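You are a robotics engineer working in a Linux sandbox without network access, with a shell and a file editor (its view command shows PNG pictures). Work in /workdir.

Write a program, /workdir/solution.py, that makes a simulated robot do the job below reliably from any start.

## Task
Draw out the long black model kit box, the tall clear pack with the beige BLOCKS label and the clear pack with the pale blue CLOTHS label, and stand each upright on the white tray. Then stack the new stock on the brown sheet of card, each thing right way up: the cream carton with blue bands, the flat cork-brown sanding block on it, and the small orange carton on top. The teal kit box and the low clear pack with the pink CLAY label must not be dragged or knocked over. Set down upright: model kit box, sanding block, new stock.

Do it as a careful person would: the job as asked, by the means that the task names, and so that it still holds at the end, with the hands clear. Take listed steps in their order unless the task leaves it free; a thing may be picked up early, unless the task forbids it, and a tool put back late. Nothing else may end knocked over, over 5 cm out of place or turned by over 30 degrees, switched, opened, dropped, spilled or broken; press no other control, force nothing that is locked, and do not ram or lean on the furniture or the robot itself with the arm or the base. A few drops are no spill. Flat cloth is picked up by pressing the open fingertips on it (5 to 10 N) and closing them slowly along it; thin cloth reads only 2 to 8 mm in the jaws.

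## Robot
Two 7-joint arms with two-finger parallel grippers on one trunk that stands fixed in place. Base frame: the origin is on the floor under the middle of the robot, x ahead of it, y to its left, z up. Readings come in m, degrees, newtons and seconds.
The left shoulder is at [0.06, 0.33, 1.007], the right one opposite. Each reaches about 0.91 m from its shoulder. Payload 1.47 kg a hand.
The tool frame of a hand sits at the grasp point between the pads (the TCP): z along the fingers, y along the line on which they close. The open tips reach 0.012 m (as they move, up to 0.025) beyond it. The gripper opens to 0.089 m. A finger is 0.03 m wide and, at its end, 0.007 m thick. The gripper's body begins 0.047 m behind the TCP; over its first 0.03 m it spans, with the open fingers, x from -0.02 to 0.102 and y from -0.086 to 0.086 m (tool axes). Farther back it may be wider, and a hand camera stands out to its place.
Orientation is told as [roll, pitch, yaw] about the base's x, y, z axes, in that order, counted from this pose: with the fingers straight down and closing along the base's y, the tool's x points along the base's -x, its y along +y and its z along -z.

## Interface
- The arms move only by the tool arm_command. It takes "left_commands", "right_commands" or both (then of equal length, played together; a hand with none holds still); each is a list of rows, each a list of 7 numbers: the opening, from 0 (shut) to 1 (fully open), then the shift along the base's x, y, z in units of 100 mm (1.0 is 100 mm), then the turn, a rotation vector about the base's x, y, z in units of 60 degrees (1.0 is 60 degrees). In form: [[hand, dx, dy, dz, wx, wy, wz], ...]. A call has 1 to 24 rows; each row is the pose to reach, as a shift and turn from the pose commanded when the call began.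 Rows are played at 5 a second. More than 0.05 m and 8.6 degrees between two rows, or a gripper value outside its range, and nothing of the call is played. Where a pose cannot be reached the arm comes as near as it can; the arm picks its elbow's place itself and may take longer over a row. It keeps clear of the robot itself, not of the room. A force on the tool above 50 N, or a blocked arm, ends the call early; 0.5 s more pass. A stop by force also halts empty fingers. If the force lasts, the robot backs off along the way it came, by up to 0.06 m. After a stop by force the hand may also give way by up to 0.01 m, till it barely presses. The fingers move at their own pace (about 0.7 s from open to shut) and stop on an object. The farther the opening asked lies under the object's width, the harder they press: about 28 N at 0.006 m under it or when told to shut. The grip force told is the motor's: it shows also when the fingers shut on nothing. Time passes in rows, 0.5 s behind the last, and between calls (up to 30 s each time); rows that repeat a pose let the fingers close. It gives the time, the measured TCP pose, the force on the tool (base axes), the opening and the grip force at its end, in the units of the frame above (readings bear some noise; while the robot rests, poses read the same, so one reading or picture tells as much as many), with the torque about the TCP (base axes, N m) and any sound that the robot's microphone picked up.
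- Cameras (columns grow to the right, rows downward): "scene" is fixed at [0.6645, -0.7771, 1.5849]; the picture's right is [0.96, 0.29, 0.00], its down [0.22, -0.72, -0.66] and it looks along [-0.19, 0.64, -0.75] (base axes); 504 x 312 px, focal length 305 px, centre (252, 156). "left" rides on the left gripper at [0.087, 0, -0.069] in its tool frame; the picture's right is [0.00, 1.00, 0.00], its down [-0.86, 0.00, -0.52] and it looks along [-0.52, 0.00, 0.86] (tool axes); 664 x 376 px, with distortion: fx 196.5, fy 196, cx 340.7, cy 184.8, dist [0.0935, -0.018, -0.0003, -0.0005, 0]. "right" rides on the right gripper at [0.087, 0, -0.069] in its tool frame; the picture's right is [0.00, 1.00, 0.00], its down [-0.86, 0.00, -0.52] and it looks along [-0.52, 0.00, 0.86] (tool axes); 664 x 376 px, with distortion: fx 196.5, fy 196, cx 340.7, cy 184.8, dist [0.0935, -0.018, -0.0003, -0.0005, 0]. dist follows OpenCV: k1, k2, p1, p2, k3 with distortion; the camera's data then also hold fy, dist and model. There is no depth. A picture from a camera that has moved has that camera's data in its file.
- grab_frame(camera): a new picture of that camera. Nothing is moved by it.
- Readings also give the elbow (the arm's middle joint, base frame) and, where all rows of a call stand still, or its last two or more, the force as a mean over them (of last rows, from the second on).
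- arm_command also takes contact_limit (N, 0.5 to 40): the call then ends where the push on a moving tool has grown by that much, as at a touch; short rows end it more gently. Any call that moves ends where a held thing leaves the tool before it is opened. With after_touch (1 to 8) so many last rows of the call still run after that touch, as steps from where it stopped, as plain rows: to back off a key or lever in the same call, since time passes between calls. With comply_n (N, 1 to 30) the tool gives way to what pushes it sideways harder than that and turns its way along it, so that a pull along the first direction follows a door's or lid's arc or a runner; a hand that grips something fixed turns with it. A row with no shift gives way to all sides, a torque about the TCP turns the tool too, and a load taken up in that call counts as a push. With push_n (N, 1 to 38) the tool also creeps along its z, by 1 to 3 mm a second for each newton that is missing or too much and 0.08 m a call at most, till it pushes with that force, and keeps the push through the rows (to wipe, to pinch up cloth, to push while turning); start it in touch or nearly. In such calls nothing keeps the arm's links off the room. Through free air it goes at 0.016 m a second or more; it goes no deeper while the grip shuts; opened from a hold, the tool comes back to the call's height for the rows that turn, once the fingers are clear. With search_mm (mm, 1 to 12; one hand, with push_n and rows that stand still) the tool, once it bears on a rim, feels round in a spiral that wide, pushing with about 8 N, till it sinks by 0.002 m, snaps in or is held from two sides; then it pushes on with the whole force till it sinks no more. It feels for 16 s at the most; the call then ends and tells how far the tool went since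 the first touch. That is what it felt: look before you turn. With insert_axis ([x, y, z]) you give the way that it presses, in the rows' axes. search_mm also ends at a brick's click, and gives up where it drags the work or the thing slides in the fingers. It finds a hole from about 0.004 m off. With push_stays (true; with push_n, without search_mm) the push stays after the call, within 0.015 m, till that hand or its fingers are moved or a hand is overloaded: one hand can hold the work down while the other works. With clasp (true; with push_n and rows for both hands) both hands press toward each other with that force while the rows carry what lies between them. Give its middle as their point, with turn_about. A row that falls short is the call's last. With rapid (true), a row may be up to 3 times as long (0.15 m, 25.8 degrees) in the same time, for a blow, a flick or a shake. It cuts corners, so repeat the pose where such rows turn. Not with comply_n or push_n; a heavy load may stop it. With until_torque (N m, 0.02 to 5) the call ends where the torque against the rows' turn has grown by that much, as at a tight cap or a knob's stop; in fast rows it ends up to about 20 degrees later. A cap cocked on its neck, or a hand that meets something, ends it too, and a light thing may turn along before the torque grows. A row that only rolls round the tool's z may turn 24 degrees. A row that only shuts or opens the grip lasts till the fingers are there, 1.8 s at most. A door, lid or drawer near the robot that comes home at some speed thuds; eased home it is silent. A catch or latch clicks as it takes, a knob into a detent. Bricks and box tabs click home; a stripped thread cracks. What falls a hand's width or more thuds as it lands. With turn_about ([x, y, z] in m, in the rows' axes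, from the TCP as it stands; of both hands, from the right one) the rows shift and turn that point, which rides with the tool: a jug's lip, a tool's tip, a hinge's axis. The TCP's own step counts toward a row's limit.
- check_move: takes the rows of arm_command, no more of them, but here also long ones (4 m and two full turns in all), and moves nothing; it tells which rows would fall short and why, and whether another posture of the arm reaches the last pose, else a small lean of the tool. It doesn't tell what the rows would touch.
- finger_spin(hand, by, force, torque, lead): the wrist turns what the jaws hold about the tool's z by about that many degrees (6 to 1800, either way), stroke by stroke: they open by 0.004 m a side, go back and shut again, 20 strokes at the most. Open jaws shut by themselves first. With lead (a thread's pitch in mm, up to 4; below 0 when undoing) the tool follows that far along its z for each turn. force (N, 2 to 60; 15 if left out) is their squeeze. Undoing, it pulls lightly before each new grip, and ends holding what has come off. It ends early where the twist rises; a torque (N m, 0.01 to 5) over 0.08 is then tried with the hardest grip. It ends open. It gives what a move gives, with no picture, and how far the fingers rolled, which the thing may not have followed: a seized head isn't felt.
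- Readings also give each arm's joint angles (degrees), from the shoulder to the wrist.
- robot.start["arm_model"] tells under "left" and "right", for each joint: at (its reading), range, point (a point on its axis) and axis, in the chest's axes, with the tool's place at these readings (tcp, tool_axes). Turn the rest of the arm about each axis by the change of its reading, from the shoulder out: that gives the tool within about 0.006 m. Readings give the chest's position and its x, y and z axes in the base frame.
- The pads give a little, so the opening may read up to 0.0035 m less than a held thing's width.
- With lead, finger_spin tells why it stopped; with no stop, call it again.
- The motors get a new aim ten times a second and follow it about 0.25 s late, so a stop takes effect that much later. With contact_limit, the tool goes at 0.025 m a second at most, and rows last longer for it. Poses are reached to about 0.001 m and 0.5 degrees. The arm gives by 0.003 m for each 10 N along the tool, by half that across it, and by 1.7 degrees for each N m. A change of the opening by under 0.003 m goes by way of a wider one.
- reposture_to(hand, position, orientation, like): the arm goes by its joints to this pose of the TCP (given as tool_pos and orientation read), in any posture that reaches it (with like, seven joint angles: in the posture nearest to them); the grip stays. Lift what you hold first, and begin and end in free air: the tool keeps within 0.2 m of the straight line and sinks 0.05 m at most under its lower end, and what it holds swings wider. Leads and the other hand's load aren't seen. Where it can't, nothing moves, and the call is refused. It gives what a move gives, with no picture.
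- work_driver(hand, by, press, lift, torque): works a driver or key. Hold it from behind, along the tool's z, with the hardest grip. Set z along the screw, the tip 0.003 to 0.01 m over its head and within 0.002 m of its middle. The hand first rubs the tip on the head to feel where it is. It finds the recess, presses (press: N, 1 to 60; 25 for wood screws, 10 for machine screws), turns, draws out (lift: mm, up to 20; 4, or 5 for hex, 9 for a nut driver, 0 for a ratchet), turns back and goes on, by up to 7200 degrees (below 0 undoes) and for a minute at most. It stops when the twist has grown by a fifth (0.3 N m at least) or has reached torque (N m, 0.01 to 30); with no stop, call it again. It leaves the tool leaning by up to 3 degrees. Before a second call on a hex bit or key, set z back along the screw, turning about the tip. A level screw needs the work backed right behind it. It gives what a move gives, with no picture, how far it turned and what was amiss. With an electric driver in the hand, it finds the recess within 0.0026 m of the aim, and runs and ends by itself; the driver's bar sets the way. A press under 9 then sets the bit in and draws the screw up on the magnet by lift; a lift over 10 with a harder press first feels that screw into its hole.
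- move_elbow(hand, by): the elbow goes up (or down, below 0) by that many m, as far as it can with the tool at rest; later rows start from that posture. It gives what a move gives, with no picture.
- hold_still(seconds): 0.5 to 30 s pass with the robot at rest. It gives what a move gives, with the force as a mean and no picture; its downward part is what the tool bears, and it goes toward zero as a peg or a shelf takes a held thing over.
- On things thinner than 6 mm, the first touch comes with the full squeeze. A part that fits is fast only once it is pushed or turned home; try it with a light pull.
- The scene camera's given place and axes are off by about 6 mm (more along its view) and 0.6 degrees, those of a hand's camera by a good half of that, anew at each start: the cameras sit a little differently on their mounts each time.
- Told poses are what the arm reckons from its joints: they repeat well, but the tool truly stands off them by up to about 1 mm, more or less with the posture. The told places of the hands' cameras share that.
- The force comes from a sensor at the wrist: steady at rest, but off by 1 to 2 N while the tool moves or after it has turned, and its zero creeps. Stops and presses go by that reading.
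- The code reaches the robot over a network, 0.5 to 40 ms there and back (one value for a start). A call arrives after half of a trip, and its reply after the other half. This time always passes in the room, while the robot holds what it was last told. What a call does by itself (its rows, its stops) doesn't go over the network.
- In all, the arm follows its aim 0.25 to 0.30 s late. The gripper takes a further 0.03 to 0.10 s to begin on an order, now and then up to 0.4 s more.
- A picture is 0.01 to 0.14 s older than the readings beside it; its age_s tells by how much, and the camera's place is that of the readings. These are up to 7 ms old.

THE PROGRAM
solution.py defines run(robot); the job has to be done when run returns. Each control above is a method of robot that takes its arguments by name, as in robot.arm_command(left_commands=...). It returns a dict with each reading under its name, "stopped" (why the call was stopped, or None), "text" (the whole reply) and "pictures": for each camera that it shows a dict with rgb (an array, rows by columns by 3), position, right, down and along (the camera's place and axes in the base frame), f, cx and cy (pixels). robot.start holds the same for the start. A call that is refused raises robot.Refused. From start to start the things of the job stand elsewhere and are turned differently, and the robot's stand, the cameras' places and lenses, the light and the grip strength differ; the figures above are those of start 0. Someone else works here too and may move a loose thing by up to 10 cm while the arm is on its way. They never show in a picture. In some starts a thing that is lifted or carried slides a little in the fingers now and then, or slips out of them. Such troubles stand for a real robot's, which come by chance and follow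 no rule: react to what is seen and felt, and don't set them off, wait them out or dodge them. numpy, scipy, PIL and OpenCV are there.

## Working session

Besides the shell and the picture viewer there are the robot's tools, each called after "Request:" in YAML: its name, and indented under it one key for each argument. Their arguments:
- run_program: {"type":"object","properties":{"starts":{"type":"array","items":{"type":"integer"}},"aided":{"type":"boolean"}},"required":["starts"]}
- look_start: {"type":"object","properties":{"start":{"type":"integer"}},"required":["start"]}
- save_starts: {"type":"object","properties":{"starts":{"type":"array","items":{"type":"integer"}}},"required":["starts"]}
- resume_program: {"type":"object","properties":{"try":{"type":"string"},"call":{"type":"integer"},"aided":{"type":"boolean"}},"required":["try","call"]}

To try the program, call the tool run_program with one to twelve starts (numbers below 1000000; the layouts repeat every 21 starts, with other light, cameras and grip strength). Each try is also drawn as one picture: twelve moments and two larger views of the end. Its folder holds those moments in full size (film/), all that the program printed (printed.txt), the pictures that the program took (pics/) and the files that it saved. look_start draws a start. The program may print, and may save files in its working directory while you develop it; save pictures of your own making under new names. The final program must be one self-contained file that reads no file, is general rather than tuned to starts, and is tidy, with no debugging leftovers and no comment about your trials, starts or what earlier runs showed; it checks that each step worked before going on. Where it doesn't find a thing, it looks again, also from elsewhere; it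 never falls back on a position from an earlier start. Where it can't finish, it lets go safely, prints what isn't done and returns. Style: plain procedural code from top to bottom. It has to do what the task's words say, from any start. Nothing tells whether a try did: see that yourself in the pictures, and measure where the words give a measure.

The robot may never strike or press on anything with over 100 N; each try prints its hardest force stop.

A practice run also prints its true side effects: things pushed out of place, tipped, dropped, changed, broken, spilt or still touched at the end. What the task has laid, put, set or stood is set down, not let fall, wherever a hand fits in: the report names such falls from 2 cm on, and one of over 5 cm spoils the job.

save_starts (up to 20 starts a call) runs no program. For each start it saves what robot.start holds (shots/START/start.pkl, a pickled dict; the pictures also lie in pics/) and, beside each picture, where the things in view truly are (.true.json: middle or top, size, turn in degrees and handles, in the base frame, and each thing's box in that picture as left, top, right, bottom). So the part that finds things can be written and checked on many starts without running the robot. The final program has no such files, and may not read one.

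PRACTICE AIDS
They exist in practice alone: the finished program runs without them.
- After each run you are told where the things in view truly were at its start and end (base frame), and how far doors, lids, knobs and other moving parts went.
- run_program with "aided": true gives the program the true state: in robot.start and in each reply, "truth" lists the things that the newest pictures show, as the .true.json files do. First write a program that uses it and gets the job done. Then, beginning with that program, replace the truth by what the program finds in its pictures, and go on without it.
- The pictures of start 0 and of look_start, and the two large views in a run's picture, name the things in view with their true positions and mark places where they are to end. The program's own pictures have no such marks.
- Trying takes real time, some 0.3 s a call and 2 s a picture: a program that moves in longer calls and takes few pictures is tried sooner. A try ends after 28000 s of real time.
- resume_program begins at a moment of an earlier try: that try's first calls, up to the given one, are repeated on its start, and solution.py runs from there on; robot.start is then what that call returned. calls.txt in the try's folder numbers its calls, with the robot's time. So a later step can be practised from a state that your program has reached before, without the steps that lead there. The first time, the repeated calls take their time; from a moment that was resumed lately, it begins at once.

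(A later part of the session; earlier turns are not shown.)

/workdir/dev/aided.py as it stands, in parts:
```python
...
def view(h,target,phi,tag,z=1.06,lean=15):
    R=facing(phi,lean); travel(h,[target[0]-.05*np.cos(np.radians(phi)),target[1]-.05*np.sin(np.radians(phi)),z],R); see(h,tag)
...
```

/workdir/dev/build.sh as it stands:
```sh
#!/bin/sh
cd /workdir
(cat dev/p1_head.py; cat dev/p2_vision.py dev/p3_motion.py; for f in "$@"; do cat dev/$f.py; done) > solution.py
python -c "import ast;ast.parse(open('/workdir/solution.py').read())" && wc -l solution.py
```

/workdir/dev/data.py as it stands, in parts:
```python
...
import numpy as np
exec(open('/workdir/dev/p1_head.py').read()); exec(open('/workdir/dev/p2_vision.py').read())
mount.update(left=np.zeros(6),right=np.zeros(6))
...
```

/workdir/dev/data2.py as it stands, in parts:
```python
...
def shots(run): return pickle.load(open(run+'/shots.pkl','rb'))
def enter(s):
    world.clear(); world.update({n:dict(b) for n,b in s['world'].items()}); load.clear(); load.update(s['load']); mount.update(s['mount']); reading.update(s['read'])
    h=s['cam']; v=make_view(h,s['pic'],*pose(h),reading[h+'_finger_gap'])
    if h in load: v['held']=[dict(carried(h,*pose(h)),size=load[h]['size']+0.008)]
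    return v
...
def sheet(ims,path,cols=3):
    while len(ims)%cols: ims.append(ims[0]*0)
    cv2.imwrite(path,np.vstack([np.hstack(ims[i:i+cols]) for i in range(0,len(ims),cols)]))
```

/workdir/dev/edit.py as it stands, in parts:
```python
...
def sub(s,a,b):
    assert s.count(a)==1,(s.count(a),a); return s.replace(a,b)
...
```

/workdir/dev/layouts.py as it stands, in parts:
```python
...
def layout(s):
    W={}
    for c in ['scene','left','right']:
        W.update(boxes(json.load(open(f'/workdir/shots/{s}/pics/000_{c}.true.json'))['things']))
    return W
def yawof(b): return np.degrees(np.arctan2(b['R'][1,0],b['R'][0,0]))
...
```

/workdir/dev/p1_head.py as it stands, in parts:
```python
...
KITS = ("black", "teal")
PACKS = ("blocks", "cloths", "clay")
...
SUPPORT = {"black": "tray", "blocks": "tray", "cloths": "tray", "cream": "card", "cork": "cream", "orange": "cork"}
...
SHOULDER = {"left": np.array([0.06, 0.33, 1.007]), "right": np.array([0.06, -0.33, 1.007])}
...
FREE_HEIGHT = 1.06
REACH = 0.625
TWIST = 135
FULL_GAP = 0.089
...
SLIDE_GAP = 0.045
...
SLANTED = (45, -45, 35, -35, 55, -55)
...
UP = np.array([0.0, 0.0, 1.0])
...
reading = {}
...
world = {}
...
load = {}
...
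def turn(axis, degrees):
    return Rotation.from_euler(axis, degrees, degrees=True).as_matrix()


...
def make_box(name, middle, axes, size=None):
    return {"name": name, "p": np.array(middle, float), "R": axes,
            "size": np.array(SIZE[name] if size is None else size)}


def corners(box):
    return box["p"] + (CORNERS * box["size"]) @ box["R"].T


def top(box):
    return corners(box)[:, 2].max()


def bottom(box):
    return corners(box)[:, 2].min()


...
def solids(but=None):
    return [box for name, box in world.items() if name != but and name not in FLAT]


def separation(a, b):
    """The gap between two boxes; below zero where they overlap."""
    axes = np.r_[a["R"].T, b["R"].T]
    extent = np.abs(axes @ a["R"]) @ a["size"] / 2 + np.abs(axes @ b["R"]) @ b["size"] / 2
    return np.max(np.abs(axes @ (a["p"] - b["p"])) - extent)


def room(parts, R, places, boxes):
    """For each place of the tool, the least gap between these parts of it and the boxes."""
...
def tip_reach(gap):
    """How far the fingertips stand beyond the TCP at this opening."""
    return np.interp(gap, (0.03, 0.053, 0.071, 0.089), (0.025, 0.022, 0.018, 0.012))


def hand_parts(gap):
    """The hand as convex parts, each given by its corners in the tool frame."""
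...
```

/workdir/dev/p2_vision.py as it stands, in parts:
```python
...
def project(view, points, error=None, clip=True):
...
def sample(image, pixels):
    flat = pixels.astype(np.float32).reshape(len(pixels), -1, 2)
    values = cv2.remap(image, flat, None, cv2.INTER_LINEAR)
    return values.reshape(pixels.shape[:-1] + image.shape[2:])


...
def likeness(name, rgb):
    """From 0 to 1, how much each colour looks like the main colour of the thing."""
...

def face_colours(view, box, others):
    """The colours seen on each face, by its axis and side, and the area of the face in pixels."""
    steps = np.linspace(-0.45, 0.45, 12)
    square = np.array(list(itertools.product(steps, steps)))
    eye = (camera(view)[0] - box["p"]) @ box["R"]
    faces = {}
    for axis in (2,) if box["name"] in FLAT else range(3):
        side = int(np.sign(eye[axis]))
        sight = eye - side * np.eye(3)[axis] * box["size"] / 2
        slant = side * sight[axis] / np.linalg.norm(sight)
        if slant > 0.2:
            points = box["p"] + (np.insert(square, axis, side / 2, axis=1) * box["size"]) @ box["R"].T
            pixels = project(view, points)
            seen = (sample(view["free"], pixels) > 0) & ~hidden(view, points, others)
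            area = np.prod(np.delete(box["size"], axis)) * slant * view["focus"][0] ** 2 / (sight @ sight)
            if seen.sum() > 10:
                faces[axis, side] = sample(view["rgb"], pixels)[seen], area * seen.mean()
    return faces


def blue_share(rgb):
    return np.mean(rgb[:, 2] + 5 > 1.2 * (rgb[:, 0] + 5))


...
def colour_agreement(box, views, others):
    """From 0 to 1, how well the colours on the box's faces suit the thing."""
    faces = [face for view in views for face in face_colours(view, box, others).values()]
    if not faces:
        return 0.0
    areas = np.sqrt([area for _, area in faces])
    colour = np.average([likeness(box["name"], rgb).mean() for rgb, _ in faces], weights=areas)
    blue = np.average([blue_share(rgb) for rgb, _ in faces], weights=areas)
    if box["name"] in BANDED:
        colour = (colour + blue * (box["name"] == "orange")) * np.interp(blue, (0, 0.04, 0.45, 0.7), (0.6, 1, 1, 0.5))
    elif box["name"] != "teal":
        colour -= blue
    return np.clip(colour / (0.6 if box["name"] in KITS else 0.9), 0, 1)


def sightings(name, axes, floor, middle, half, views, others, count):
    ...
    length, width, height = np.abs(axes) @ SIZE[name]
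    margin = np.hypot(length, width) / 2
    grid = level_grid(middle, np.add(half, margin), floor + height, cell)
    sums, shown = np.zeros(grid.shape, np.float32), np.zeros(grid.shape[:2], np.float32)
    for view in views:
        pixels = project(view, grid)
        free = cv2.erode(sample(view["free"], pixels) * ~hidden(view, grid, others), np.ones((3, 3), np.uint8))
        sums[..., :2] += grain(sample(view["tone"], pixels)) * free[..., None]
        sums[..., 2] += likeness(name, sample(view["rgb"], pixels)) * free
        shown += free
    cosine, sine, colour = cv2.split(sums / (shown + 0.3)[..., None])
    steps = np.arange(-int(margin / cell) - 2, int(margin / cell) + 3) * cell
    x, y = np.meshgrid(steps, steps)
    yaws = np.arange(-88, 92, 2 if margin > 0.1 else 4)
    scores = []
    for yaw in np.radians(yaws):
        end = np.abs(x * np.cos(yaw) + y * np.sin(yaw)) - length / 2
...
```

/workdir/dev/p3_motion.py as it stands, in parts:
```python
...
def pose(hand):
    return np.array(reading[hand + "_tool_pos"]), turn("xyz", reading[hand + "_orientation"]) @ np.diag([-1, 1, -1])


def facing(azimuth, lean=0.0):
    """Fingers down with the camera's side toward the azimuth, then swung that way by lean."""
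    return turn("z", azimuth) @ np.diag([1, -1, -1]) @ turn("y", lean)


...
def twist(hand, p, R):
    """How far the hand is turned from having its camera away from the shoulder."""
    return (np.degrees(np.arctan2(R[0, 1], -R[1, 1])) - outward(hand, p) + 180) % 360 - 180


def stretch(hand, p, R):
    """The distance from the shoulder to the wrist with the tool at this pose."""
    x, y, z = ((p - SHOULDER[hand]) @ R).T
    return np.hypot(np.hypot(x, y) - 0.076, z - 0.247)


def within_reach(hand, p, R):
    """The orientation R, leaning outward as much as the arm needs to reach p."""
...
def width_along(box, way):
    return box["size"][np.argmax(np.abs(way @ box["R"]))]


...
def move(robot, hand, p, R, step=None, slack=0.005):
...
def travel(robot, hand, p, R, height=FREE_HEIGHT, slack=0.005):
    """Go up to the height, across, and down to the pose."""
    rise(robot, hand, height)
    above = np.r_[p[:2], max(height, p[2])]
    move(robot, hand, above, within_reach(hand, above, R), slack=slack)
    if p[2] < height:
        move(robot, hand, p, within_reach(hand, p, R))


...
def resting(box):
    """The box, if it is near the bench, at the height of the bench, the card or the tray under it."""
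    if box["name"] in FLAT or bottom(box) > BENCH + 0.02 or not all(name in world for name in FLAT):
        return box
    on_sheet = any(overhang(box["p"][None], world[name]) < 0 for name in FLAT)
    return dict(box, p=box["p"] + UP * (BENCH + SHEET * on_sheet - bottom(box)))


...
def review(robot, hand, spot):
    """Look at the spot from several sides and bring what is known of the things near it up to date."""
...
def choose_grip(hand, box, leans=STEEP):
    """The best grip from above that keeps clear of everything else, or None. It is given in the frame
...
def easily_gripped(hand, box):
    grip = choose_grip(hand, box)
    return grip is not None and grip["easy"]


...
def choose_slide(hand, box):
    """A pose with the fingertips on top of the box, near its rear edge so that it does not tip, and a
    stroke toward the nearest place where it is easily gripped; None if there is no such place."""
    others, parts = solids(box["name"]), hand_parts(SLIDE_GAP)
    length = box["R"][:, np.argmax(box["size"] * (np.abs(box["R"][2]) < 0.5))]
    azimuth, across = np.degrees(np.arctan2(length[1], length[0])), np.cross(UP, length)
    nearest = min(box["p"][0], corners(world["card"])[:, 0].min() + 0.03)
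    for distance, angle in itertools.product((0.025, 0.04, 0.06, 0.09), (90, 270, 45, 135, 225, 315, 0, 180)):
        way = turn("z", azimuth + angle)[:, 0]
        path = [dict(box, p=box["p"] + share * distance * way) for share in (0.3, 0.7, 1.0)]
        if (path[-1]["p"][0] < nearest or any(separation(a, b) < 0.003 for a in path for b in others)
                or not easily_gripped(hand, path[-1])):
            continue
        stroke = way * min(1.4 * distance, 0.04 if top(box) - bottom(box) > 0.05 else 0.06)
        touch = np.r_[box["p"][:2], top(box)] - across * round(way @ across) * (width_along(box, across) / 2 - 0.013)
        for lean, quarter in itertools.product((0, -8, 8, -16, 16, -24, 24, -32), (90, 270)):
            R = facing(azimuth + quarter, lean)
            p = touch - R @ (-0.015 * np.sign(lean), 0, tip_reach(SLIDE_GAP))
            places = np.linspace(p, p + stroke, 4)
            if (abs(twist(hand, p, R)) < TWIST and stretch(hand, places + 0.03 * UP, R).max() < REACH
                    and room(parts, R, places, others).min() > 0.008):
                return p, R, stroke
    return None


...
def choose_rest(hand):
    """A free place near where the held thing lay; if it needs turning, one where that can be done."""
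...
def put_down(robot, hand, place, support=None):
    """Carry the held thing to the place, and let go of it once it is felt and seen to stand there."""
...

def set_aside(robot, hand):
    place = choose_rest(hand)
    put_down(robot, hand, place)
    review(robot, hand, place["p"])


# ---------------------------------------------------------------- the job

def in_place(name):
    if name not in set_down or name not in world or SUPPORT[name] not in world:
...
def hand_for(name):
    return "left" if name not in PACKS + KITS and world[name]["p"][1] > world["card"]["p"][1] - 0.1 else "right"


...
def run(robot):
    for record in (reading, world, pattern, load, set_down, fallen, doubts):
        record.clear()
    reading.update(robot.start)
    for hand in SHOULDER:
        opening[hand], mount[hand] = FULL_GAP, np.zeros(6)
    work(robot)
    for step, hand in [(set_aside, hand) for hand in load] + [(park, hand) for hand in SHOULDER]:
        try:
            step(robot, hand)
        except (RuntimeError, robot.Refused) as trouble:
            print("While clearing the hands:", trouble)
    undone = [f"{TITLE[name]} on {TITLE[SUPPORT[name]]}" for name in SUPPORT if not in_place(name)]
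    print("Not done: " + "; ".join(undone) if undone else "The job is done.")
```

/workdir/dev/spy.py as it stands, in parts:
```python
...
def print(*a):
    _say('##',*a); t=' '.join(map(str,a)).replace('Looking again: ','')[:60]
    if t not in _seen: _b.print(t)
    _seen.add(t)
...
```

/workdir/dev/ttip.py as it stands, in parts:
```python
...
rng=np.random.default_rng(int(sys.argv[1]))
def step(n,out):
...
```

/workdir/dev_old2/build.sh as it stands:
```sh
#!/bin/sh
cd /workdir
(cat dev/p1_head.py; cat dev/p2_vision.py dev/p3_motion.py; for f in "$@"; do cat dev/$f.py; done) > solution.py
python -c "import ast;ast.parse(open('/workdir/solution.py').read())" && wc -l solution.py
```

```bash
cd /workdir; cat > dev/telbow.py <<'E'
import pickle,glob,sys,numpy as np
for d in sorted(glob.glob(sys.argv[1])):
    S=pickle.load(open(d+'/shots.pkl','rb'))
    if len(sys.argv)>2:
        for s in S:
            h=s['cam']; r=s['read']; print(s['n'],s['tag'][:34].ljust(34),h[0],np.round(r[h+'_tool_pos'],2),np.round(r[h+'_orientation']),r[h+'_elbow'],np.round(r[h+'_joint angles']).astype(int))
    else:
        o=[]
        for h in('left','right'):
            L=[(s['read'][h+'_elbow'][2],s['tag'][-22:]) for s in S if s['cam']==h]
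            o.append(min(L))
        print(d[5:],o)
E
python dev/telbow.py runs/013_start86 1 | cut -c1-170; python dev/telbow.py 'runs/011*'
```

```text
2 survey                             l [0.45 0.38 1.15] [ 0. 15. 90.] [0.0401, 0.3922, 1.2969] [ 38 -18 -44 100   2  94 -94]
4 survey                             l [0.5  0.25 1.12] [ -0.  20. 180.] [0.0069, 0.3551, 1.299] [ 20 -21  -6 120  -8  62  16]
6 survey                             l [0.5  0.48 1.12] [   0.   20. -180.] [0.0089, 0.3709, 1.2979] [ 14 -20 -30 115  -5  63 -14]
8 survey                             l [0.55 0.38 1.12] [ -0.   6. -90.] [0.131, 0.33, 1.2959] [ 10   4 -13  88  -5  88  86]
12 survey                             r [ 0.5  -0.25  1.15] [  0.  15. -90.] [0.0881, -0.376, 1.2998] [ 67 -12 -57  95   5  89 -80]
14 survey                             r [ 0.5  -0.02  1.18] [   0.   20. -180.] [0.1042, -0.289, 1.298] [ 61   2 -20  86 -12  78  41]
16 survey                             r [ 0.5  -0.3   1.12] [ -0.  20. 180.] [0.018, -0.4339, 1.2829] [ 52 -30 -36 120 -24  67  23]
18 survey                             r [ 0.55 -0.15  1.12] [ 0.  5. 90.] [0.157, -0.266, 1.281] [ 46  14 -28  76   2  93 108]
22 advance black/grasp black          r [ 0.35 -0.03  1.03] [  0.   0. 180.] [0.0671, -0.3459, 1.3039] [ 63 -12 -15 118  -3  74  49]
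32 advance black/draw_out             r [ 0.26 -0.03  1.03] [ -0.   0. 180.] [0.039, -0.3921, 1.2971] [ 65 -23  -8 128  -3  74  59]
36 advance black/grasp black          r [ 0.36 -0.03  1.04] [  -0.    0. -180.] [0.0669, -0.3429, 1.3037] [ 60 -11 -14 118  -3  74  47]
43 advance black/put_down tray        r [ 0.48 -0.43  1.11] [  0.   0. 180.] [0.0609, -0.3969, 1.2971] [ 51 -16 -54 102 -13  87  -1]
48 advance black                      r [ 0.48 -0.43  1.03] [   0.    0. -180.] [0.0572, -0.397, 1.2972] [ 48 -16 -54 115 -14  75  -2]
52 advance blocks/grasp blocks        r [ 0.45 -0.1   0.97] [  0.   0. 180.] [0.0991, -0.3142, 1.302] [ 58  -2 -28 119  -1  63  32]
55 advance blocks/grasp blocks        r [ 0.45 -0.1   0.91] [  0.   0. 180.] [0.1091, -0.298, 1.2989] [ 58   1 -27 125   1  54  31]
63 review/review                      r [ 0.49 -0.15  1.07] [ -0.  18. 164.] [0.0609, -0.366, 1.3019] [ 56 -15 -24 118 -22  64  55]
65 review/review                      r [ 0.53 -0.3   1.07] [   0.   18. -176.] [0.0452, -0.416, 1.2919] [ 56 -23 -44 121 -21  59  16]
67 review/review                      r [ 0.51 -0.45  1.07] [  -0.   18. -156.] [0.0161, -0.4791, 1.2609] [ 57 -35 -60 118 -24  66 -20]
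70 advance blocks/grasp blocks        r [ 0.58 -0.32  0.91] [   0.    0. -119.] [0.1889, -0.4541, 1.2451] [ 120  -33 -108  108  -34   65  -37]
73 advance blocks/grasp blocks        r [ 0.58 -0.32  0.83] [   0.   -0. -119.] [0.219, -0.4699, 1.216] [ 126  -40 -117  112  -44   57  -31]
85 advance blocks/set_aside/review/re r [0.42 0.01 1.07] [  -0.   18. -175.] [0.006, -0.2498, 1.2892] [ 154   21 -116  113   10   61   31]
87 advance blocks/set_aside/review/re r [ 0.51 -0.11  1.07] [   0.   18. -155.] [0.0421, -0.2709, 1.2979] [ 149   16 -129  115   16   57  -11]
89 advance blocks/set_aside/review/re r [ 0.55 -0.26  1.07] [   0.   18. -134.] [0.0689, -0.2971, 1.303] [ 142   11 -142  113   22   63  -54]
92 advance blocks/grasp blocks        r [ 0.56 -0.1   0.91] [  0.   0. 161.] [0.2339, -0.3519, 1.248] [ 159  -29 -124  101  -27   64   62]
95 advance blocks/grasp blocks        r [ 0.56 -0.09  0.83] [  0.   0. 161.] [0.2692, -0.3601, 1.2168] [ 161  -38 -128  105  -37   55   68]
107 advance blocks/set_aside/review/re r [0.42 0.03 1.07] [   0.   18. -175.] [0.156, -0.357, 1.2869] [134 -20 -73 108 -36  71  65]
109 advance blocks/set_aside/review/re r [ 0.51 -0.09  1.07] [  -0.   18. -155.] [0.19, -0.4619, 1.2401] [119 -41 -69 111 -48  72  36]
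111 advance blocks/set_aside/review/re r [ 0.55 -0.24  1.07] [   0.   18. -135.] [0.1722, -0.544, 1.181] [106 -58 -66 110 -52  81   1]
114 advance blocks/grasp blocks        r [ 0.56 -0.07  0.91] [  0.  -0. 101.] [0.2559, -0.368, 1.2279] [ 155  -37 -115   99  -36   68  129]
117 advance blocks/grasp blocks        r [ 0.56 -0.07  0.83] [  0.   0. 101.] [0.2841, -0.3681, 1.199] [ 159  -44 -121  102  -43   60  133]
129 advance blocks/set_aside/review/re r [0.42 0.03 1.07] [   0.   18. -175.] [0.1931, -0.3731, 1.2701] [141 -29 -74 107 -45  77  71]
131 advance blocks/set_aside/review/re r [ 0.51 -0.09  1.07] [   0.   18. -155.] [0.214, -0.474, 1.2169] [124 -48 -67 110 -55  78  39]
133 advance blocks/set_aside/review/re r [ 0.55 -0.24  1.07] [   0.   18. -135.] [0.188, -0.5521, 1.158] [110 -64 -63 109 -57  86   4]
136 advance blocks/grasp blocks        r [ 0.56 -0.07  0.91] [ -0.  -0. 101.] [0.2648, -0.3759, 1.2182] [ 154  -41 -111   98  -40   70  132]
139 advance blocks/grasp blocks        r [ 0.56 -0.07  0.83] [ -0.  -0. 101.] [0.29, -0.3781, 1.1899] [ 157  -47 -118  102  -47   61  136]
151 advance blocks/set_aside/review/re r [0.42 0.03 1.07] [   0.   18. -175.] [0.213, -0.378, 1.2581] [144 -34 -73 106 -50  80  74]
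153 advance blocks/set_aside/review/re r [ 0.51 -0.09  1.07] [   0.   18. -155.] [0.2292, -0.477, 1.2019] [127 -52 -67 109 -58  82  41]
155 advance blocks/set_aside/review/re r [ 0.55 -0.24  1.07] [   0.   18. -135.] [0.1992, -0.556, 1.142] [112 -68 -62 109 -60  89   6]
158 advance blocks/grasp blocks        r [ 0.56 -0.07  0.91] [ -0.  -0. 101.] [0.2749, -0.387, 1.2051] [ 152  -45 -106   97  -45   73  135]
161 advance blocks/grasp blocks        r [ 0.56 -0.07  0.83] [  0.   0. 100.] [0.297, -0.3879, 1.1769] [ 155  -50 -114  102  -51   64  138]
173 advance blocks/set_aside/review/re r [0.42 0.03 1.07] [   0.   18. -175.] [0.229, -0.381, 1.247] [147 -38 -72 105 -54  84  76]
175 advance blocks/set_aside/review/re r [ 0.51 -0.09  1.07] [   0.   18. -155.] [0.2399, -0.4822, 1.1878] [128 -56 -65 110 -62  85  43]
177 advance blocks/set_aside/review/re r [ 0.55 -0.24  1.07] [  -0.   18. -135.] [0.2068, -0.558, 1.1287] [113 -70 -60 109 -63  92   7]
180 advance blocks/grasp blocks        r [ 0.56 -0.07  0.91] [  0.  -0. 100.] [0.281, -0.3938, 1.196] [ 151  -48 -104   97  -48   75  137]
183 advance blocks/grasp blocks        r [ 0.56 -0.07  0.83] [  0.  -0. 100.] [0.303, -0.3972, 1.1651] [ 153  -54 -110  101  -55   67  140]
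194 review/review                      r [0.42 0.01 1.09] [   0.   18. -175.] [0.2091, -0.391, 1.2569] [140 -35 -68 105 -50  84  73]
196 review/review                      r [ 0.51 -0.11  1.09] [   0.   18. -155.] [0.2259, -0.487, 1.1982] [125 -54 -63 108 -59  86  40]
198 review/review                      r [ 0.55 -0.26  1.09] [  -0.   18. -135.] [0.199, -0.5571, 1.141] [112 -68 -59 105 -60  94   4]
205 review/review                      r [0.42 0.01 1.09] [  -0.   18. -175.] [0.1999, -0.3891, 1.263] [138 -33 -68 105 -48  82  71]
207 review/review                      r [ 0.51 -0.11  1.09] [   0.   18. -155.] [0.218, -0.4831, 1.2081] [124 -51 -64 108 -56  84  39]
209 review/review                      r [ 0.55 -0.26  1.09] [   0.   18. -135.] [0.1969, -0.554, 1.1481] [112 -67 -60 105 -59  93   4]
216 review/review                      r [0.42 0.01 1.09] [  -0.   18. -175.] [0.184, -0.3858, 1.2719] [135 -30 -68 106 -44  80  69]
218 review/review                      r [ 0.51 -0.11  1.09] [   0.   18. -155.] [0.207, -0.4809, 1.2169] [121 -49 -64 108 -54  82  38]
220 review/review                      r [ 0.55 -0.26  1.09] [   0.   18. -135.] [0.186, -0.5529, 1.1578] [109 -64 -61 106 -56  90   2]
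227 review/review                      r [0.42 0.01 1.09] [   0.   18. -175.] [0.194, -0.3881, 1.2658] [137 -32 -68 106 -46  81  70]
229 review/review                      r [ 0.51 -0.11  1.09] [   0.   18. -155.] [0.2141, -0.483, 1.211] [122 -51 -64 108 -56  83  39]
231 review/review                      r [ 0.55 -0.26  1.09] [   0.   18. -135.] [0.19, -0.5551, 1.1521] [110 -66 -60 106 -58  91   3]
238 review/review                      r [0.42 0.01 1.09] [   0.   18. -175.] [0.2021, -0.3899, 1.2618] [139 -34 -68 105 -48  83  71]
240 review/review                      r [ 0.51 -0.11  1.09] [   0.   18. -155.] [0.22, -0.4859, 1.2038] [124 -52 -63 108 -57  85  40]
242 review/review                      r [ 0.55 -0.26  1.09] [   0.   18. -135.] [0.1981, -0.5548, 1.146] [112 -67 -59 105 -59  93   4]
249 review/review                      r [0.42 0.01 1.09] [  -0.   18. -175.] [0.2101, -0.392, 1.257] [140 -36 -68 105 -50  84  72]
251 review/review                      r [ 0.51 -0.11  1.09] [  -0.   18. -155.] [0.2241, -0.4879, 1.198] [124 -54 -63 108 -59  86  40]
253 review/review                      r [ 0.55 -0.26  1.09] [   0.   18. -135.] [0.1979, -0.5549, 1.1438] [112 -67 -59 105 -60  93   4]
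011_start63 [(1.226, 'ce cork/put_down cream'), (1.264, 'advance blocks')]
011_start64 [(1.2279, 'dvance cork/grasp cork'), (1.225, 'ce cloths/grasp cloths')]
011_start65 [(1.2509, 'ce cork/put_down cream'), (1.1781, 'e cloths/put_down tray')]
011_start66 [(1.222, 'dvance cork/grasp cork'), (1.2611, 'advance blocks')]
011_start67 [(1.2619, 'dvance cork/grasp cork'), (1.2428, 'ce cloths/grasp cloths')]
011_start68 [(1.249, 'ce cork/put_down cream'), (1.2669, 'review/review')]
011_start70 [(1.1821, 'advance orange'), (1.1821, 'ce blocks/grasp blocks')]
011_start71 [(1.195, 'review/review'), (1.1801, 'e cloths/put_down tray')]
011_start72 [(1.2251, 'ce cork/put_down cream'), (1.2652, 'advance blocks')]
011_start73 [(1.2701, 'dvance cork/grasp cork'), (1.2381, 'e cloths/put_down tray')]
011_start74 [(1.1882, 'advance cork'), (1.2169, 'e blocks/put_down tray')]
011_start75 [(1.2391, 'dvance cork/grasp cork'), (1.263, 'advance blocks')]
```

```bash
cd /workdir; ls runs/013_start86 runs/013_start86/film; sed -n 186,192p runs/013_start86/calls.txt | cut -c1-400
```

```text
runs/013_start86:
calls.txt
film
film.png
log.txt
pics
printed.txt
shots.pkl
solution.py

runs/013_start86/film:
00_0s.png
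01_26s.png
02_74s.png
03_102s.png
04_121s.png
05_160s.png
06_190s.png
07_244s.png
08_293s.png
09_366s.png
10_431s.png
11_530s.png
186 371.4 s arm_command
187 374.0 s arm_command
188 379.3 s arm_command
189 382.0 s arm_command
190 383.5 s arm_command
191 385.2 s arm_command
192 390.6 s arm_command
```

```bash
cd /workdir; cat > solution.py <<'E'
from PIL import Image
def run(robot):
    r=robot.start
    for k in('right_tool_pos','right_orientation','right_joint angles','right_elbow'): print(k,r[k])
    print(r['text'][:900])
    Image.fromarray(robot.grab_frame(camera='scene')['pictures']['scene']['rgb']).resize((1008,624)).save('sc.png')
    r=robot.move_elbow(hand='right',by=0.3)
    for k in('t','right_tool_pos','right_orientation','right_joint angles','right_elbow'): print(k,r[k])
    print(r['text'][:300])
E
```

```text
(no output)
```

Request:
resume_program:
  try: "013_start86"
  call: 190

```text
start 86: the program ran to its end; ended at 386 s after 2 calls; force stops 0; side effects: block pack tipped; block pack is still touched; picture: runs/014_start86/film.png
truly, at the start (base frame, m): model kit box middle [0.47, -0.028, 0.892], turned -90.0 degrees; drying tray middle [0.51, -0.361, 0.806], turned 0.0 degrees; sanding block pack middle [0.455, -0.096, 0.859], turned -90.0 degrees; cloth pack middle [0.465, -0.156, 0.844], turned -90.0 degrees; putty box middle [0.532, 0.433, 0.838], turned -67.0 degrees; cardboard sheet middle [0.5, -0.05, 0.802], turned 0.0 degrees; sanding block middle [0.544, 0.175, 0.815], turned 8.0 degrees; sanding sponge pack middle [0.42, 0.235, 0.822], turned 29.0 degrees; model kit box middle [0.53, 0.055, 0.894], turned -90.0 degrees; clay pack middle [0.47, -0.215, 0.823], turned 0.0 degrees; cockpit print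 middle [0.74, -0.08, 0.918], turned -90.0 degrees; turret print middle [0.74, -0.018, 0.921], turned -90.0 degrees; loaded build plate middle [0.74, -0.05, 0.856], turned -90.0 degrees
truly, at the end (base frame, m): model kit box middle [0.509, -0.421, 0.892], turned -89.0 degrees; drying tray middle [0.51, -0.353, 0.806], turned 1.0 degrees; sanding block pack middle [0.559, -0.092, 0.963], turned -101.0 degrees; cloth pack middle [0.465, -0.155, 0.844], turned -89.0 degrees; putty box middle [0.532, 0.433, 0.838], turned -67.0 degrees; cardboard sheet middle [0.5, -0.05, 0.802], turned 0.0 degrees; sanding block middle [0.544, 0.175, 0.815], turned 8.0 degrees; sanding sponge pack middle [0.42, 0.235, 0.822], turned 29.0 degrees; model kit box middle [0.53, 0.055, 0.894], turned -90.0 degrees; clay pack middle [0.469, -0.213, 0.823], turned 1.0 degrees; cockpit print middle [0.74, -0.08, 0.918], turned -90.0 degrees; turret print middle [0.74, -0.018, 0.921], turned -90.0 degrees; loaded build plate middle [0.74, -0.05, 0.856], turned -90.0 degrees; printed cockpit middle [0.72, 0.16, 0.814], turned -70.0 degrees; steel parts tray middle [0.72, 0.2, 0.81], turned -88.0 degrees; support raft middle [0.85, 0.1, 0.81], turned -90.0 degrees
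truly, parts that move: curing chamber door turns from 0 (shut) to 115 (open) degrees: 0 at the start, 0 to 0 on the way, 0 at the end; kitchen scale tare button slides from 0 (shut) to 2 (open) mm: -0 at the start, -0 to -0 on the way, -0 at the end
right_tool_pos [0.5578, -0.0908, 0.9586]
right_orientation [-0.3, -0.4, -19.6]
right_joint angles [149.5, -74.0, -74.8, 92.3, -73.3, 104.2, -94.4]
right_elbow [0.3249, -0.4269, 1.101]
t: 383.5
left_tool_pos: [0.3795, 0.421, 1.1295]
left_orientation: [0.1, 0.0, -179.7]
left_ft_force: [0.5, 0.3, 0.4]
left_ft_torque: [-0.1, 0.07, -0.05]
left_finger_gap: 0.0889
left_finger_force: 0.1
left_joint angles: [15.8, -29.6, -22.1, 115.3, -10.6, 92.4, -3.9]
left_elbow: [-0.0329, 0.3772, 1.2859]
right_tool_pos: [0.5578, -0.0908, 0.9586]
right_orientation: [-0.3, -0.4, -19.6]
right_ft_force: [1.2, 0.6, 1.0]
right_ft_torque: [-0.1, 0.19, 0.0]
right_finger_gap: 0.08
right_finger_force: 15.7
right_joint angles: [149.5, -74.0, -74.8, 92.3, -73.3, 104.2, -94.4]
right_elbow: [0.3249, -0.4269, 1.101]
right joints allow a turn about the tool's z of: [290.0, -80.0]
the right forearm leant on something, up to 31 N
chest position: [-0.0001, 0.0002, 1.0072]
chest axes: [[1.0, 0.0, 0.0001], [0.0, 1.0, -0.0002], [-0.0001, 0.0002, 1.0]]
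stops so far: 1
stopped in row 5 (right hand): the arm was bl
t 385.6
right_tool_pos [0.5578, -0.0919, 0.9581]
right_orientation [-0.3, -0.3, -19.7]
right_joint angles [169.1, -20.9, -137.1, 97.5, -15.7, 67.7, -124.1]
right_elbow [0.205, -0.322, 1.2669]
t: 385.6
left_tool_pos: [0.3797, 0.4208, 1.1295]
left_orientation: [0.1, 0.0, -179.7]
left_ft_force: [0.8, 0.2, 0.3]
left_ft_torque: [-0.07, 0.11, -0.06]
left_finger_gap: 0.0889
left_finger_force: 0.1
left_joint angles: [15.8, -29.6, -22.1, 115.3, -10.7, 92.4, -3.9]
left_elbow: [-0.0329, 0.3772, 1.2
```

```bash
cd /workdir; cat dev/data2.py dev/layouts.py dev/edit.py; grep -n "##\|DROP" runs/013_start81/log.txt | head; grep -n "shot\|V .*cloths" runs/013_start81/log.txt | sed -n 25,70p | cut -c1-120
```

```text
exec(open('/workdir/dev/data.py').read()); exec(open('/workdir/dev/p3_motion.py').read())
def shots(run): return pickle.load(open(run+'/shots.pkl','rb'))
def enter(s):
    world.clear(); world.update({n:dict(b) for n,b in s['world'].items()}); load.clear(); load.update(s['load']); mount.update(s['mount']); reading.update(s['read'])
    h=s['cam']; v=make_view(h,s['pic'],*pose(h),reading[h+'_finger_gap'])
    if h in load: v['held']=[dict(carried(h,*pose(h)),size=load[h]['size']+0.008)]
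    return v
def true(s,n): t=s['T'][n]; return make_box(n,t['p'],turn('z',t['yaw']))
def sheet(ims,path,cols=3):
    while len(ims)%cols: ims.append(ims[0]*0)
    cv2.imwrite(path,np.vstack([np.hstack(ims[i:i+cols]) for i in range(0,len(ims),cols)]))
exec(open('/workdir/dev/data.py').read())
import json
def layout(s):
    W={}
    for c in ['scene','left','right']:
        W.update(boxes(json.load(open(f'/workdir/shots/{s}/pics/000_{c}.true.json'))['things']))
    return W
def yawof(b): return np.degrees(np.arctan2(b['R'][1,0],b['R'][0,0]))
if __name__=='__main__':
  for s in range(21):
    W=layout(s)
    print(s,' '.join(f"{n[:4]}({W[n]['p'][0]:.3f},{W[n]['p'][1]:.3f},{(yawof(W[n])+90)%180-90:.0f})" if n in W else n+'-' for n in('card','tray','black','blocks','cloths','clay','cream','cork','orange')))
import re
def sub(s,a,b):
    assert s.count(a)==1,(s.count(a),a); return s.replace(a,b)
def func(s,name,new):
    m=re.search(r'^def '+name+r'\(.*?(?=^\n\n(def |# ---)|\Z)',s,re.S|re.M); assert m,name
    return s[:m.start()]+new.lstrip('\n')+s[m.end():] if new else s[:m.start()]+s[m.end()+2:]
149:## Looking again: the CLOTHS pack slipped out of the fingers
234:## Looking again: the CLOTHS pack is not seen clearly
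328:## Not found: the CLOTHS pack
330:## Not done: the CLOTHS pack on the tray; the cream carton on the card; the sanding block on the cream carton; the orange carton on the sanding block
137:      V best_shifted cloths 0.61 [1, -1, 0] 0.3
153:    80 shot 19 right
155:    82 shot 20 right
157:    84 shot 21 right
163:      V search cloths cloths 0.64 [2, 2, 0] 12.5
171:    87 shot 22 right
172:      V sought_near cloths cloths 0.97 [1, 1, 0] 12.7
176:    90 shot 23 right
177:      V best_shifted cloths 0.96 [0, 1, 0] 12.7
214:    104 shot 24 right
216:    106 shot 25 right
218:    108 shot 26 right
221:      V sought_near cloths cloths 0.9 [1, 0, 0] 89.9
232:    111 shot 27 right
233:      V sought_near cloths cloths 0.05 [3, 0, 0] -88.8
239:    115 shot 28 right
241:    117 shot 29 right
243:    119 shot 30 right
246:      V sought_near cloths cloths 0.9 [1, 0, 0] 89.9
257:    122 shot 31 right
258:      V sought_near cloths cloths 0.04 [2, 0, 0] -88.8
262:    125 shot 32 right
263:      V best_shifted cloths 0.88 [2, -2, 0] -90.0
289:    138 shot 33 right
291:    140 shot 34 right
293:    142 shot 35 right
295:      V sought_near cloths cloths 0.0 [1, 1, 0] 0.4
298:      V search cloths cloths 0.29 [28, -148, 26] -9.6
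303:    145 shot 36 left
305:    147 shot 37 left
307:    149 shot 38 left
309:    151 shot 39 left
311:    153 shot 40 left
313:    155 shot 41 left
316:    158 shot 42 right
318:    160 shot 43 right
320:    162 shot 44 right
322:    164 shot 45 right
324:    166 shot 46 right
326:    168 shot 47 right
327:      V search cloths cloths 0.28 [-28, -542, -14] -8.1
```

```bash
cd /workdir; cat > /tmp/t.py <<'E'
exec(open('/workdir/dev/data2.py').read())
S=shots('runs/013_start81'); ims=[]
for i in (22,25,27,33,34,35):
    v=enter(S[i]); b=world['cloths']
    print(i,b['R'][2].round(1))
    for k,(rgb,a) in face_colours(v,b,solids('cloths')).items(): print('  ',k,round(a),np.median(rgb,0).round(),likeness('cloths',rgb).mean().round(2),blue_share(rgb).round(2))
    c=project(v,b['p']).astype(int); im=cv2.getRectSubPix(S[i]['pic']['rgb'],(200,150),tuple(map(float,c)))
    ims.append(cv2.resize(im,None,fx=2,fy=2)[...,::-1])
sheet(ims,'/workdir/v/a.png')
E
python /tmp/t.py
```

```text
22 [ 0. -1. -0.]
   (1, -1) 10417 [134. 138. 145.] 1.0 0.0
25 [-1. -0.  0.]
   (0, -1) 2618 [130. 132. 137.] 1.0 0.0
27 [-1.  0. -0.]
   (0, -1) 6144 [126. 131. 140.] 1.0 0.0
   (2, 1) 5336 [27. 32. 40.] 0.0 0.96
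33 [ 0. -0.  1.]
   (1, 1) 659 [82. 82. 82.] 0.32 0.0
   (2, 1) 2162 [ 85. 103. 127.] 0.0 1.0
34 [ 0. -0.  1.]
   (2, 1) 2820 [ 77.  89. 108.] 0.02 0.99
35 [ 0. -0.  1.]
   (1, -1) 800 [103. 102. 106.] 0.89 0.04
   (2, 1) 2097 [100. 117. 141.] 0.07 0.94
```

View /workdir/v/a.png

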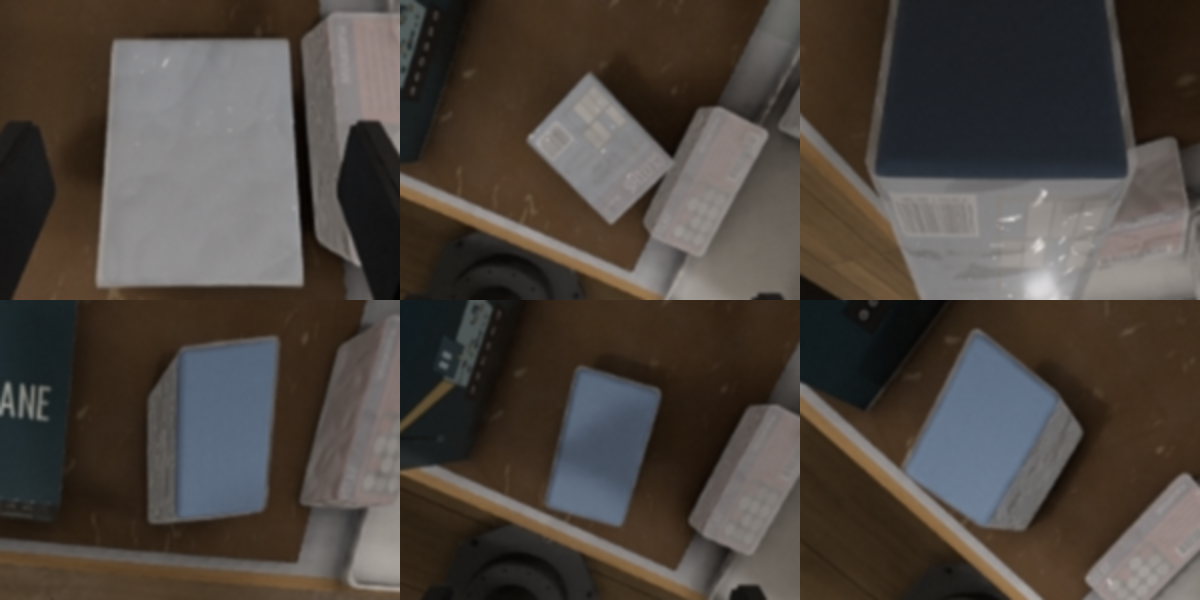

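```bash
cd /workdir; cat > /tmp/t.py <<'E'
exec(open('/workdir/dev/data2.py').read())
for run,n in(('runs/013_start77','cream'),('runs/013_start87','cork')):
    S=shots(run); enter(S[-1]); 
    for k,b in world.items(): print(k,b['p'].round(3),b['R'][:,0].round(2),b['R'][2].round(1),round(separation(b,world[n]),3))
    print(S[-1]['T'][n],hand_for(n))
    for h in('left','right'):
        print(h,choose_grip(h,world[n]) is not None,choose_grip(h,world[n],SLANTED) is not None,choose_slide(h,world[n]))
E
python /tmp/t.py
```

```text
teal [0.63 0.15 0.9 ] [ 1. -0.  0.] [0. 0. 1.] 0.067
clay [ 0.57 -0.12  0.82] [ 1.   -0.02  0.  ] [0. 0. 1.] 0.07
orange [0.66 0.62 0.82] [ 0.92 -0.38  0.  ] [0. 0. 1.] 0.54
tray [ 0.61 -0.26  0.81] [1. 0. 0.] [0. 0. 1.] 0.117
card [0.6  0.05 0.8 ] [ 1. -0.  0.] [0. 0. 1.] 0.0
black [ 0.61 -0.33  0.89] [ 1. -0.  0.] [0. 0. 1.] 0.26
blocks [ 0.68 -0.19  0.86] [1. 0. 0.] [0. 0. 1.] 0.138
cloths [ 0.54 -0.21  0.84] [-0.  1.  0.] [0. 0. 1.] 0.135
cream [0.56 0.01 0.84] [ 1. -0.  0.] [0. 0. 1.] -0.07
cork [0.6  0.08 0.82] [ 1.   -0.01  0.  ] [ 0.  0. -1.] 0.006
{'p': array([0.56, 0.01, 0.84]), 'yaw': 0.0, 'tilt': 0} left
left True False (array([0.56, 0.03, 0.9 ]), array([[-0., -1.,  0.],
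       [-1.,  0.,  0.],
       [ 0.,  0., -1.]]), array([-0.  , -0.03,  0.  ]))
right True False (array([0.56, 0.03, 0.9 ]), array([[-0., -1.,  0.],
       [-1.,  0.,  0.],
       [ 0.,  0., -1.]]), array([-0.  , -0.03,  0.  ]))
teal [0.58 0.1  0.9 ] [ 1. -0.  0.] [0. 0. 1.] 0.197
clay [ 0.52 -0.17  0.82] [1. 0. 0.] [0. 0. 1.] 0.493
cork [0.63 0.4  0.81] [0.17 0.99 0.  ] [0. 0. 1.] -0.03
orange [0.44 0.38 0.82] [ 0.56 -0.83  0.  ] [0. 0. 1.] 0.1
tray [ 0.56 -0.31  0.81] [1.   0.01 0.  ] [0. 0. 1.] 0.534
card [ 0.55 -0.    0.8 ] [ 1. -0.  0.] [0. 0. 1.] 0.188
black [ 0.56 -0.37  0.89] [1. 0. 0.] [0. 0. 1.] 0.676
blocks [ 0.63 -0.24  0.86] [ 1. -0.  0.] [0. 0. 1.] 0.553
cloths [ 0.49 -0.26  0.84] [ 0.01 -1.    0.  ] [0. 0. 1.] 0.566
cream [0.64 0.21 0.83] [ 0.98 -0.19  0.03] [ 0. -1.  0.] 0.092
{'p': array([0.63, 0.4 , 0.81]), 'yaw': 80.0, 'tilt': 0} left
left True False (array([0.65, 0.4 , 0.85]), array([[ 0.99, -0.17,  0.  ],
       [-0.17, -0.99,  0.  ],
       [ 0.  ,  0.  , -1.  ]]), array([-0.03,  0.01,  0.  ]))
right False False None
```

```bash
cd /workdir; cat > /tmp/t.py <<'E'
exec(open('/workdir/dev/data2.py').read())
S=shots('runs/013_start87'); enter(S[-1]); box=world['cream']; hand='left'
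others, parts = solids(box["name"]), hand_parts(SLIDE_GAP)
length = box["R"][:, np.argmax(box["size"] * (np.abs(box["R"][2]) < 0.5))]
azimuth, across = np.degrees(np.arctan2(length[1], length[0])), np.cross(UP, length)
print(separation(box,world['teal']))
for distance, angle in itertools.product((0.025, 0.04, 0.06, 0.09), (90, 45, 135,180)):
    way = turn("z", azimuth + angle)[:, 0]
    path = [dict(box, p=box["p"] + share * distance * way) for share in (0.3, 0.7, 1.0)]
    print(distance,angle,min(separation(a, b) for a in path for b in others).round(3),easily_gripped(hand,path[-1]))
way=turn("z", azimuth + 90)[:, 0]; stroke=way*.04
touch = np.r_[box["p"][:2], top(box)] - across * round(way @ across) * (width_along(box, across) / 2 - 0.013)
for lean, quarter in itertools.product((0, -8, 8, -16, 16, -24, 24, -32,32), (90, 270)):
    R = facing(azimuth + quarter, lean)
    p = touch - R @ (-0.015 * np.sign(lean), 0, tip_reach(SLIDE_GAP))
    places = np.linspace(p, p + stroke, 4)
    print(lean,quarter,round(twist(hand,p,R)),stretch(hand, places + 0.03 * UP, R).max().round(3),room(parts, R, places, others).min().round(4))
E
python /tmp/t.py
```

```text
0.015170201555985294
0.025 90 0.023 True
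0.025 45 0.019 False
0.025 135 0.021 False
0.025 180 0.017 False
0.04 90 0.027 True
0.04 45 0.022 False
0.04 135 0.025 True
0.04 180 0.017 False
0.06 90 0.032 True
0.06 45 0.025 True
0.06 135 0.03 True
0.06 180 0.019 False
0.09 90 0.002 True
0.09 45 0.03 True
0.09 135 0.028 True
0.09 180 0.02 False
0 90 93 0.546 -0.013
0 270 -87 0.546 -0.029
-8 90 94 0.546 -0.0077
-8 270 -88 0.548 -0.0431
8 90 92 0.548 -0.0201
8 270 -86 0.546 -0.0176
-16 90 94 0.547 -0.0026
-16 270 -87 0.551 -0.0585
16 90 93 0.551 -0.0291
16 270 -86 0.547 -0.0081
-24 90 94 0.55 0.0056
-24 270 -87 0.556 -0.066
24 90 93 0.556 -0.0397
24 270 -86 0.55 -0.0006
-32 90 93 0.553 0.0076
-32 270 -87 0.561 -0.0668
32 90 93 0.561 -0.0518
32 270 -87 0.553 0.0046
```

```bash
cd /workdir; python - <<'E'
exec(open('dev/edit.py').read())
s=open('dev/p3_motion.py').read()
s=sub(s,'''        stroke = way * min(1.4 * distance, 0.04 if top(box) - bottom(box) > 0.05 else 0.06)
        touch = np.r_[box["p"][:2], top(box)] - across * round(way @ across) * (width_along(box, across) / 2 - 0.013)
        for lean, quarter in itertools.product((0, -8, 8, -16, 16, -24, 24, -32), (90, 270)):
''','''        stroke = way * min(1.4 * distance, 0.04 if height > 0.05 else 0.06)
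        touch = np.r_[box["p"][:2], top(box)] - across * round(way @ across) * min(half - 0.013, 1.3 * height - half)
        for lean, quarter in itertools.product((0, -8, 8, -16, 16, -24, 24, -32, -40), (90, 270)):
''')
s=sub(s,'''    nearest = min(box["p"][0], corners(world["card"])''','''    height, half = width_along(box, UP), width_along(box, across) / 2
    nearest = min(box["p"][0], corners(world["card"])''')
s=sub(s,'room(parts, R, places, others).min() > 0.008','room(parts, R, places, others).min() > 0.007')
s=sub(s,'''    """A pose with the fingertips on top of the box, near its rear edge so that it does not tip, and a
''','''    """A pose with the fingertips on top of the box, far enough to the rear that it does not tip, and a
''')
s=sub(s,'''    """Go up to the height, across, and down to the pose."""''','''    """Go up to the height, across, and down to the pose with the elbow kept high."""''')
s=sub(s,'''    move(robot, hand, above, within_reach(hand, above, R), slack=slack)
''','''    move(robot, hand, above, within_reach(hand, above, R), slack=slack)
    if reading[hand + "_elbow"][2] < LOW_ELBOW:
        reading.update(robot.move_elbow(hand=hand, by=0.08))
''')
s=sub(s,'''def set_aside(robot, hand):
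    place = choose_rest(hand)
    put_down(robot, hand, place)
    review(robot, hand, place["p"])
''','''def set_aside(robot, hand):
    place = choose_rest(hand)
    put_down(robot, hand, place)
    review(robot, hand, place["p"])


def put_back(robot, hand):
    put_down(robot, hand, load[hand]["before"])
''')
s=sub(s,'''    for step, hand in [(set_aside, hand) for hand in load] + [(park, hand) for hand in SHOULDER]:
        try:
            step(robot, hand)
''','''    for step, hand in itertools.product((set_aside, put_back, park), SHOULDER):
        try:
            if hand in load or step is park:
                step(robot, hand)
''')
open('dev/p3_motion.py','w').write(s)
s=open('dev/p1_head.py').read()
s=sub(s,'REACH = 0.625\n','LOW_ELBOW = 1.19\nREACH = 0.625\n')
open('dev/p1_head.py','w').write(s)
s=open('dev/p2_vision.py').read()
s=sub(s,'''def face_colours(view''','''def least_likeness(name):
    """A fallen thing may show its underside, whose colour is not known."""
    return 0.7 if name in fallen else 0.0


def face_colours(view''')
s=sub(s,'''(0.6 if box["name"] in KITS else 0.9), 0, 1)''','''(0.6 if box["name"] in KITS else 0.9), least_likeness(box["name"]), 1)''')
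s=sub(s,'''likeness(name, sample(view["rgb"], pixels)) * free''','''np.maximum(likeness(name, sample(view["rgb"], pixels)), least_likeness(name)) * free''')
open('dev/p2_vision.py','w').write(s)
E
cat > dev/tnear.py <<'E'
src=open('/workdir/dev/ttip.py').read().split('for s in range(21)')[0]; exec(src)
for s in range(21):
    world.clear(); world.update(layout(s)); t0=time.time(); world['clay']=make_box('clay',world['clay']['p'],np.eye(3))
    n=list(SUPPORT)[rng.integers(1,6)]
    for m in SUPPORT:
        if m==n: break
        while not step(m,[]): pass
    while 1:
        b=make_box(n,world['card']['p']+[rng.uniform(-.1,.1),rng.uniform(-.3,.05) if n in PACKS else rng.uniform(-.1,.25),0],turn('z',rng.uniform(0,360))); b=resting(b)
        if all(separation(b,o)>0 for o in solids(n)) and min(separation(b,world[k]) for k in KITS)<.02: break
    world[n]=b; out=[]
    try:
        for i in range(8):
            if step(n,out): break
        else: out.append('LOOP')
    except RuntimeError as e: out.append('FAIL '+str(e))
    print(s,n,(b['p']-world['card']['p'])[:2],round(yawof(b)),[round(separation(b,world[k])*1000) for k in KITS],*out,round(time.time()-t0))
E
python dev/tnear.py 1 > /tmp/a.txt & python dev/tnear.py 2 > /tmp/b.txt; wait; cat /tmp/a.txt /tmp/b.txt
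```

```text
0 cream [0.06 0.01] 163 [292, 7] FAIL cannot get 4
1 cream [-0.05  0.19] -177 [492, 9] FAIL cannot get 4
2 cork [ 0.06 -0.01] 102 [269, 9] FAIL cannot get 3
3 cream [-0.03  0.23] -68 [500, 17] mv0>(-0.03,-0.04) 2
4 blocks [0.01 0.  ] 71 [294, 12] mv10>(0.08,-0.24) 1
5 orange [0.08 0.2 ] 80 [489, 6] mv0>(-0.03,-0.04) 2
6 cloths [-0.03 -0.27] 133 [10, 276] mv0>(-0.06,-0.26) 2
7 blocks [-0.01  0.01] 50 [293, 10] mv20>(0.08,-0.24) 1
8 cloths [-0.05 -0.27] -33 [17, 278] slide mv0>(-0.06,-0.26) 2
9 cream [ 0.04 -0.02] 126 [245, 20] mv0>(-0.03,-0.04) 2
10 cloths [-0.03 -0.27] -126 [7, 276] mv0>(-0.06,-0.26) 2
11 cloths [0.06 0.01] -8 [311, 15] FAIL cannot get 4
12 blocks [-0.07  0.  ] 156 [296, 20] slide mv0>(0.08,-0.24) 2
13 cloths [-0.09  0.  ] 120 [282, 1] mv0>(-0.06,-0.26) 2
14 cork [-0.05  0.21] -34 [492, 9] slide mv0>(-0.03,-0.04) 2
15 cloths [-0.09 -0.01] -93 [278, 18] mv20>(-0.06,-0.26) 1
16 cream [-0.05 -0.  ] -93 [277, 4] mv0>(-0.03,-0.04) 2
17 orange [0.07 0.2 ] 133 [487, 4] mv20>(-0.03,-0.04) 2
18 blocks [-0.03 -0.29] 158 [1, 317] mv-20>(0.08,-0.25) 1
19 cork [0.   0.22] -79 [499, 16] mv0>(-0.03,-0.04) 2
20 cork [-0.02  0.21] -124 [483, 0] mv0>(-0.03,-0.04) 2
0 orange [0.02 0.2 ] 158 [495, 12] slide mv20>(-0.03,-0.04) 3
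1 cloths [ 0.08 -0.01] 139 [273, 15] mv0>(-0.06,-0.26) 1
2 cork [0.03 0.22] -48 [491, 8] slide mv0>(-0.03,-0.04) 2
3 orange [0.06 0.19] -163 [485, 2] FAIL cannot get 4
4 cream [-0.1   0.22] -118 [486, 3] mv0>(-0.03,-0.04) 2
5 cork [ 0.09 -0.01] -129 [259, 15] mv0>(-0.03,-0.04) 2
6 cork [-0.    0.22] -95 [498, 15] mv0>(-0.03,-0.04) 2
7 cloths [-0.05 -0.27] -92 [12, 286] mv0>(-0.06,-0.26) 1
8 cork [ 0.1  -0.01] -144 [265, 20] mv0>(-0.03,-0.04) 2
9 blocks [-0.07 -0.28] -136 [4, 300] mv-10>(0.08,-0.24) 1
10 cloths [-0.04 -0.28] -88 [5, 292] mv0>(-0.06,-0.24) 2
11 cream [-0.01 -0.02] 60 [252, 13] mv0>(-0.03,-0.04) 2
12 blocks [0.08 0.02] 174 [326, 9] mv-10>(0.08,-0.25) 1
13 blocks [ 0.03 -0.  ] -123 [284, 18] mv20>(0.08,-0.24) 1
14 cream [ 0.08 -0.01] 59 [258, 6] mv-10>(-0.03,-0.04) 1
15 cloths [0.03 0.01] 158 [298, 8] slide slide mv0>(-0.06,-0.26) 7
16 blocks [ 0.03 -0.29] 31 [1, 310] mv-10>(0.08,-0.25) 1
17 cork [-0.1   0.21] -38 [490, 7] slide mv0>(-0.03,-0.04) 2
18 cream [0.02 0.23] -136 [497, 14] mv0>(-0.03,-0.04) 1
19 blocks [-0. -0.] -110 [287, 18] mv20>(0.08,-0.24) 1
20 blocks [0.08 0.01] 40 [301, 4] mv20>(0.08,-0.24) 1
```

```bash
cd /workdir; dev/build.sh spy
```

```text
1396 solution.py
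```

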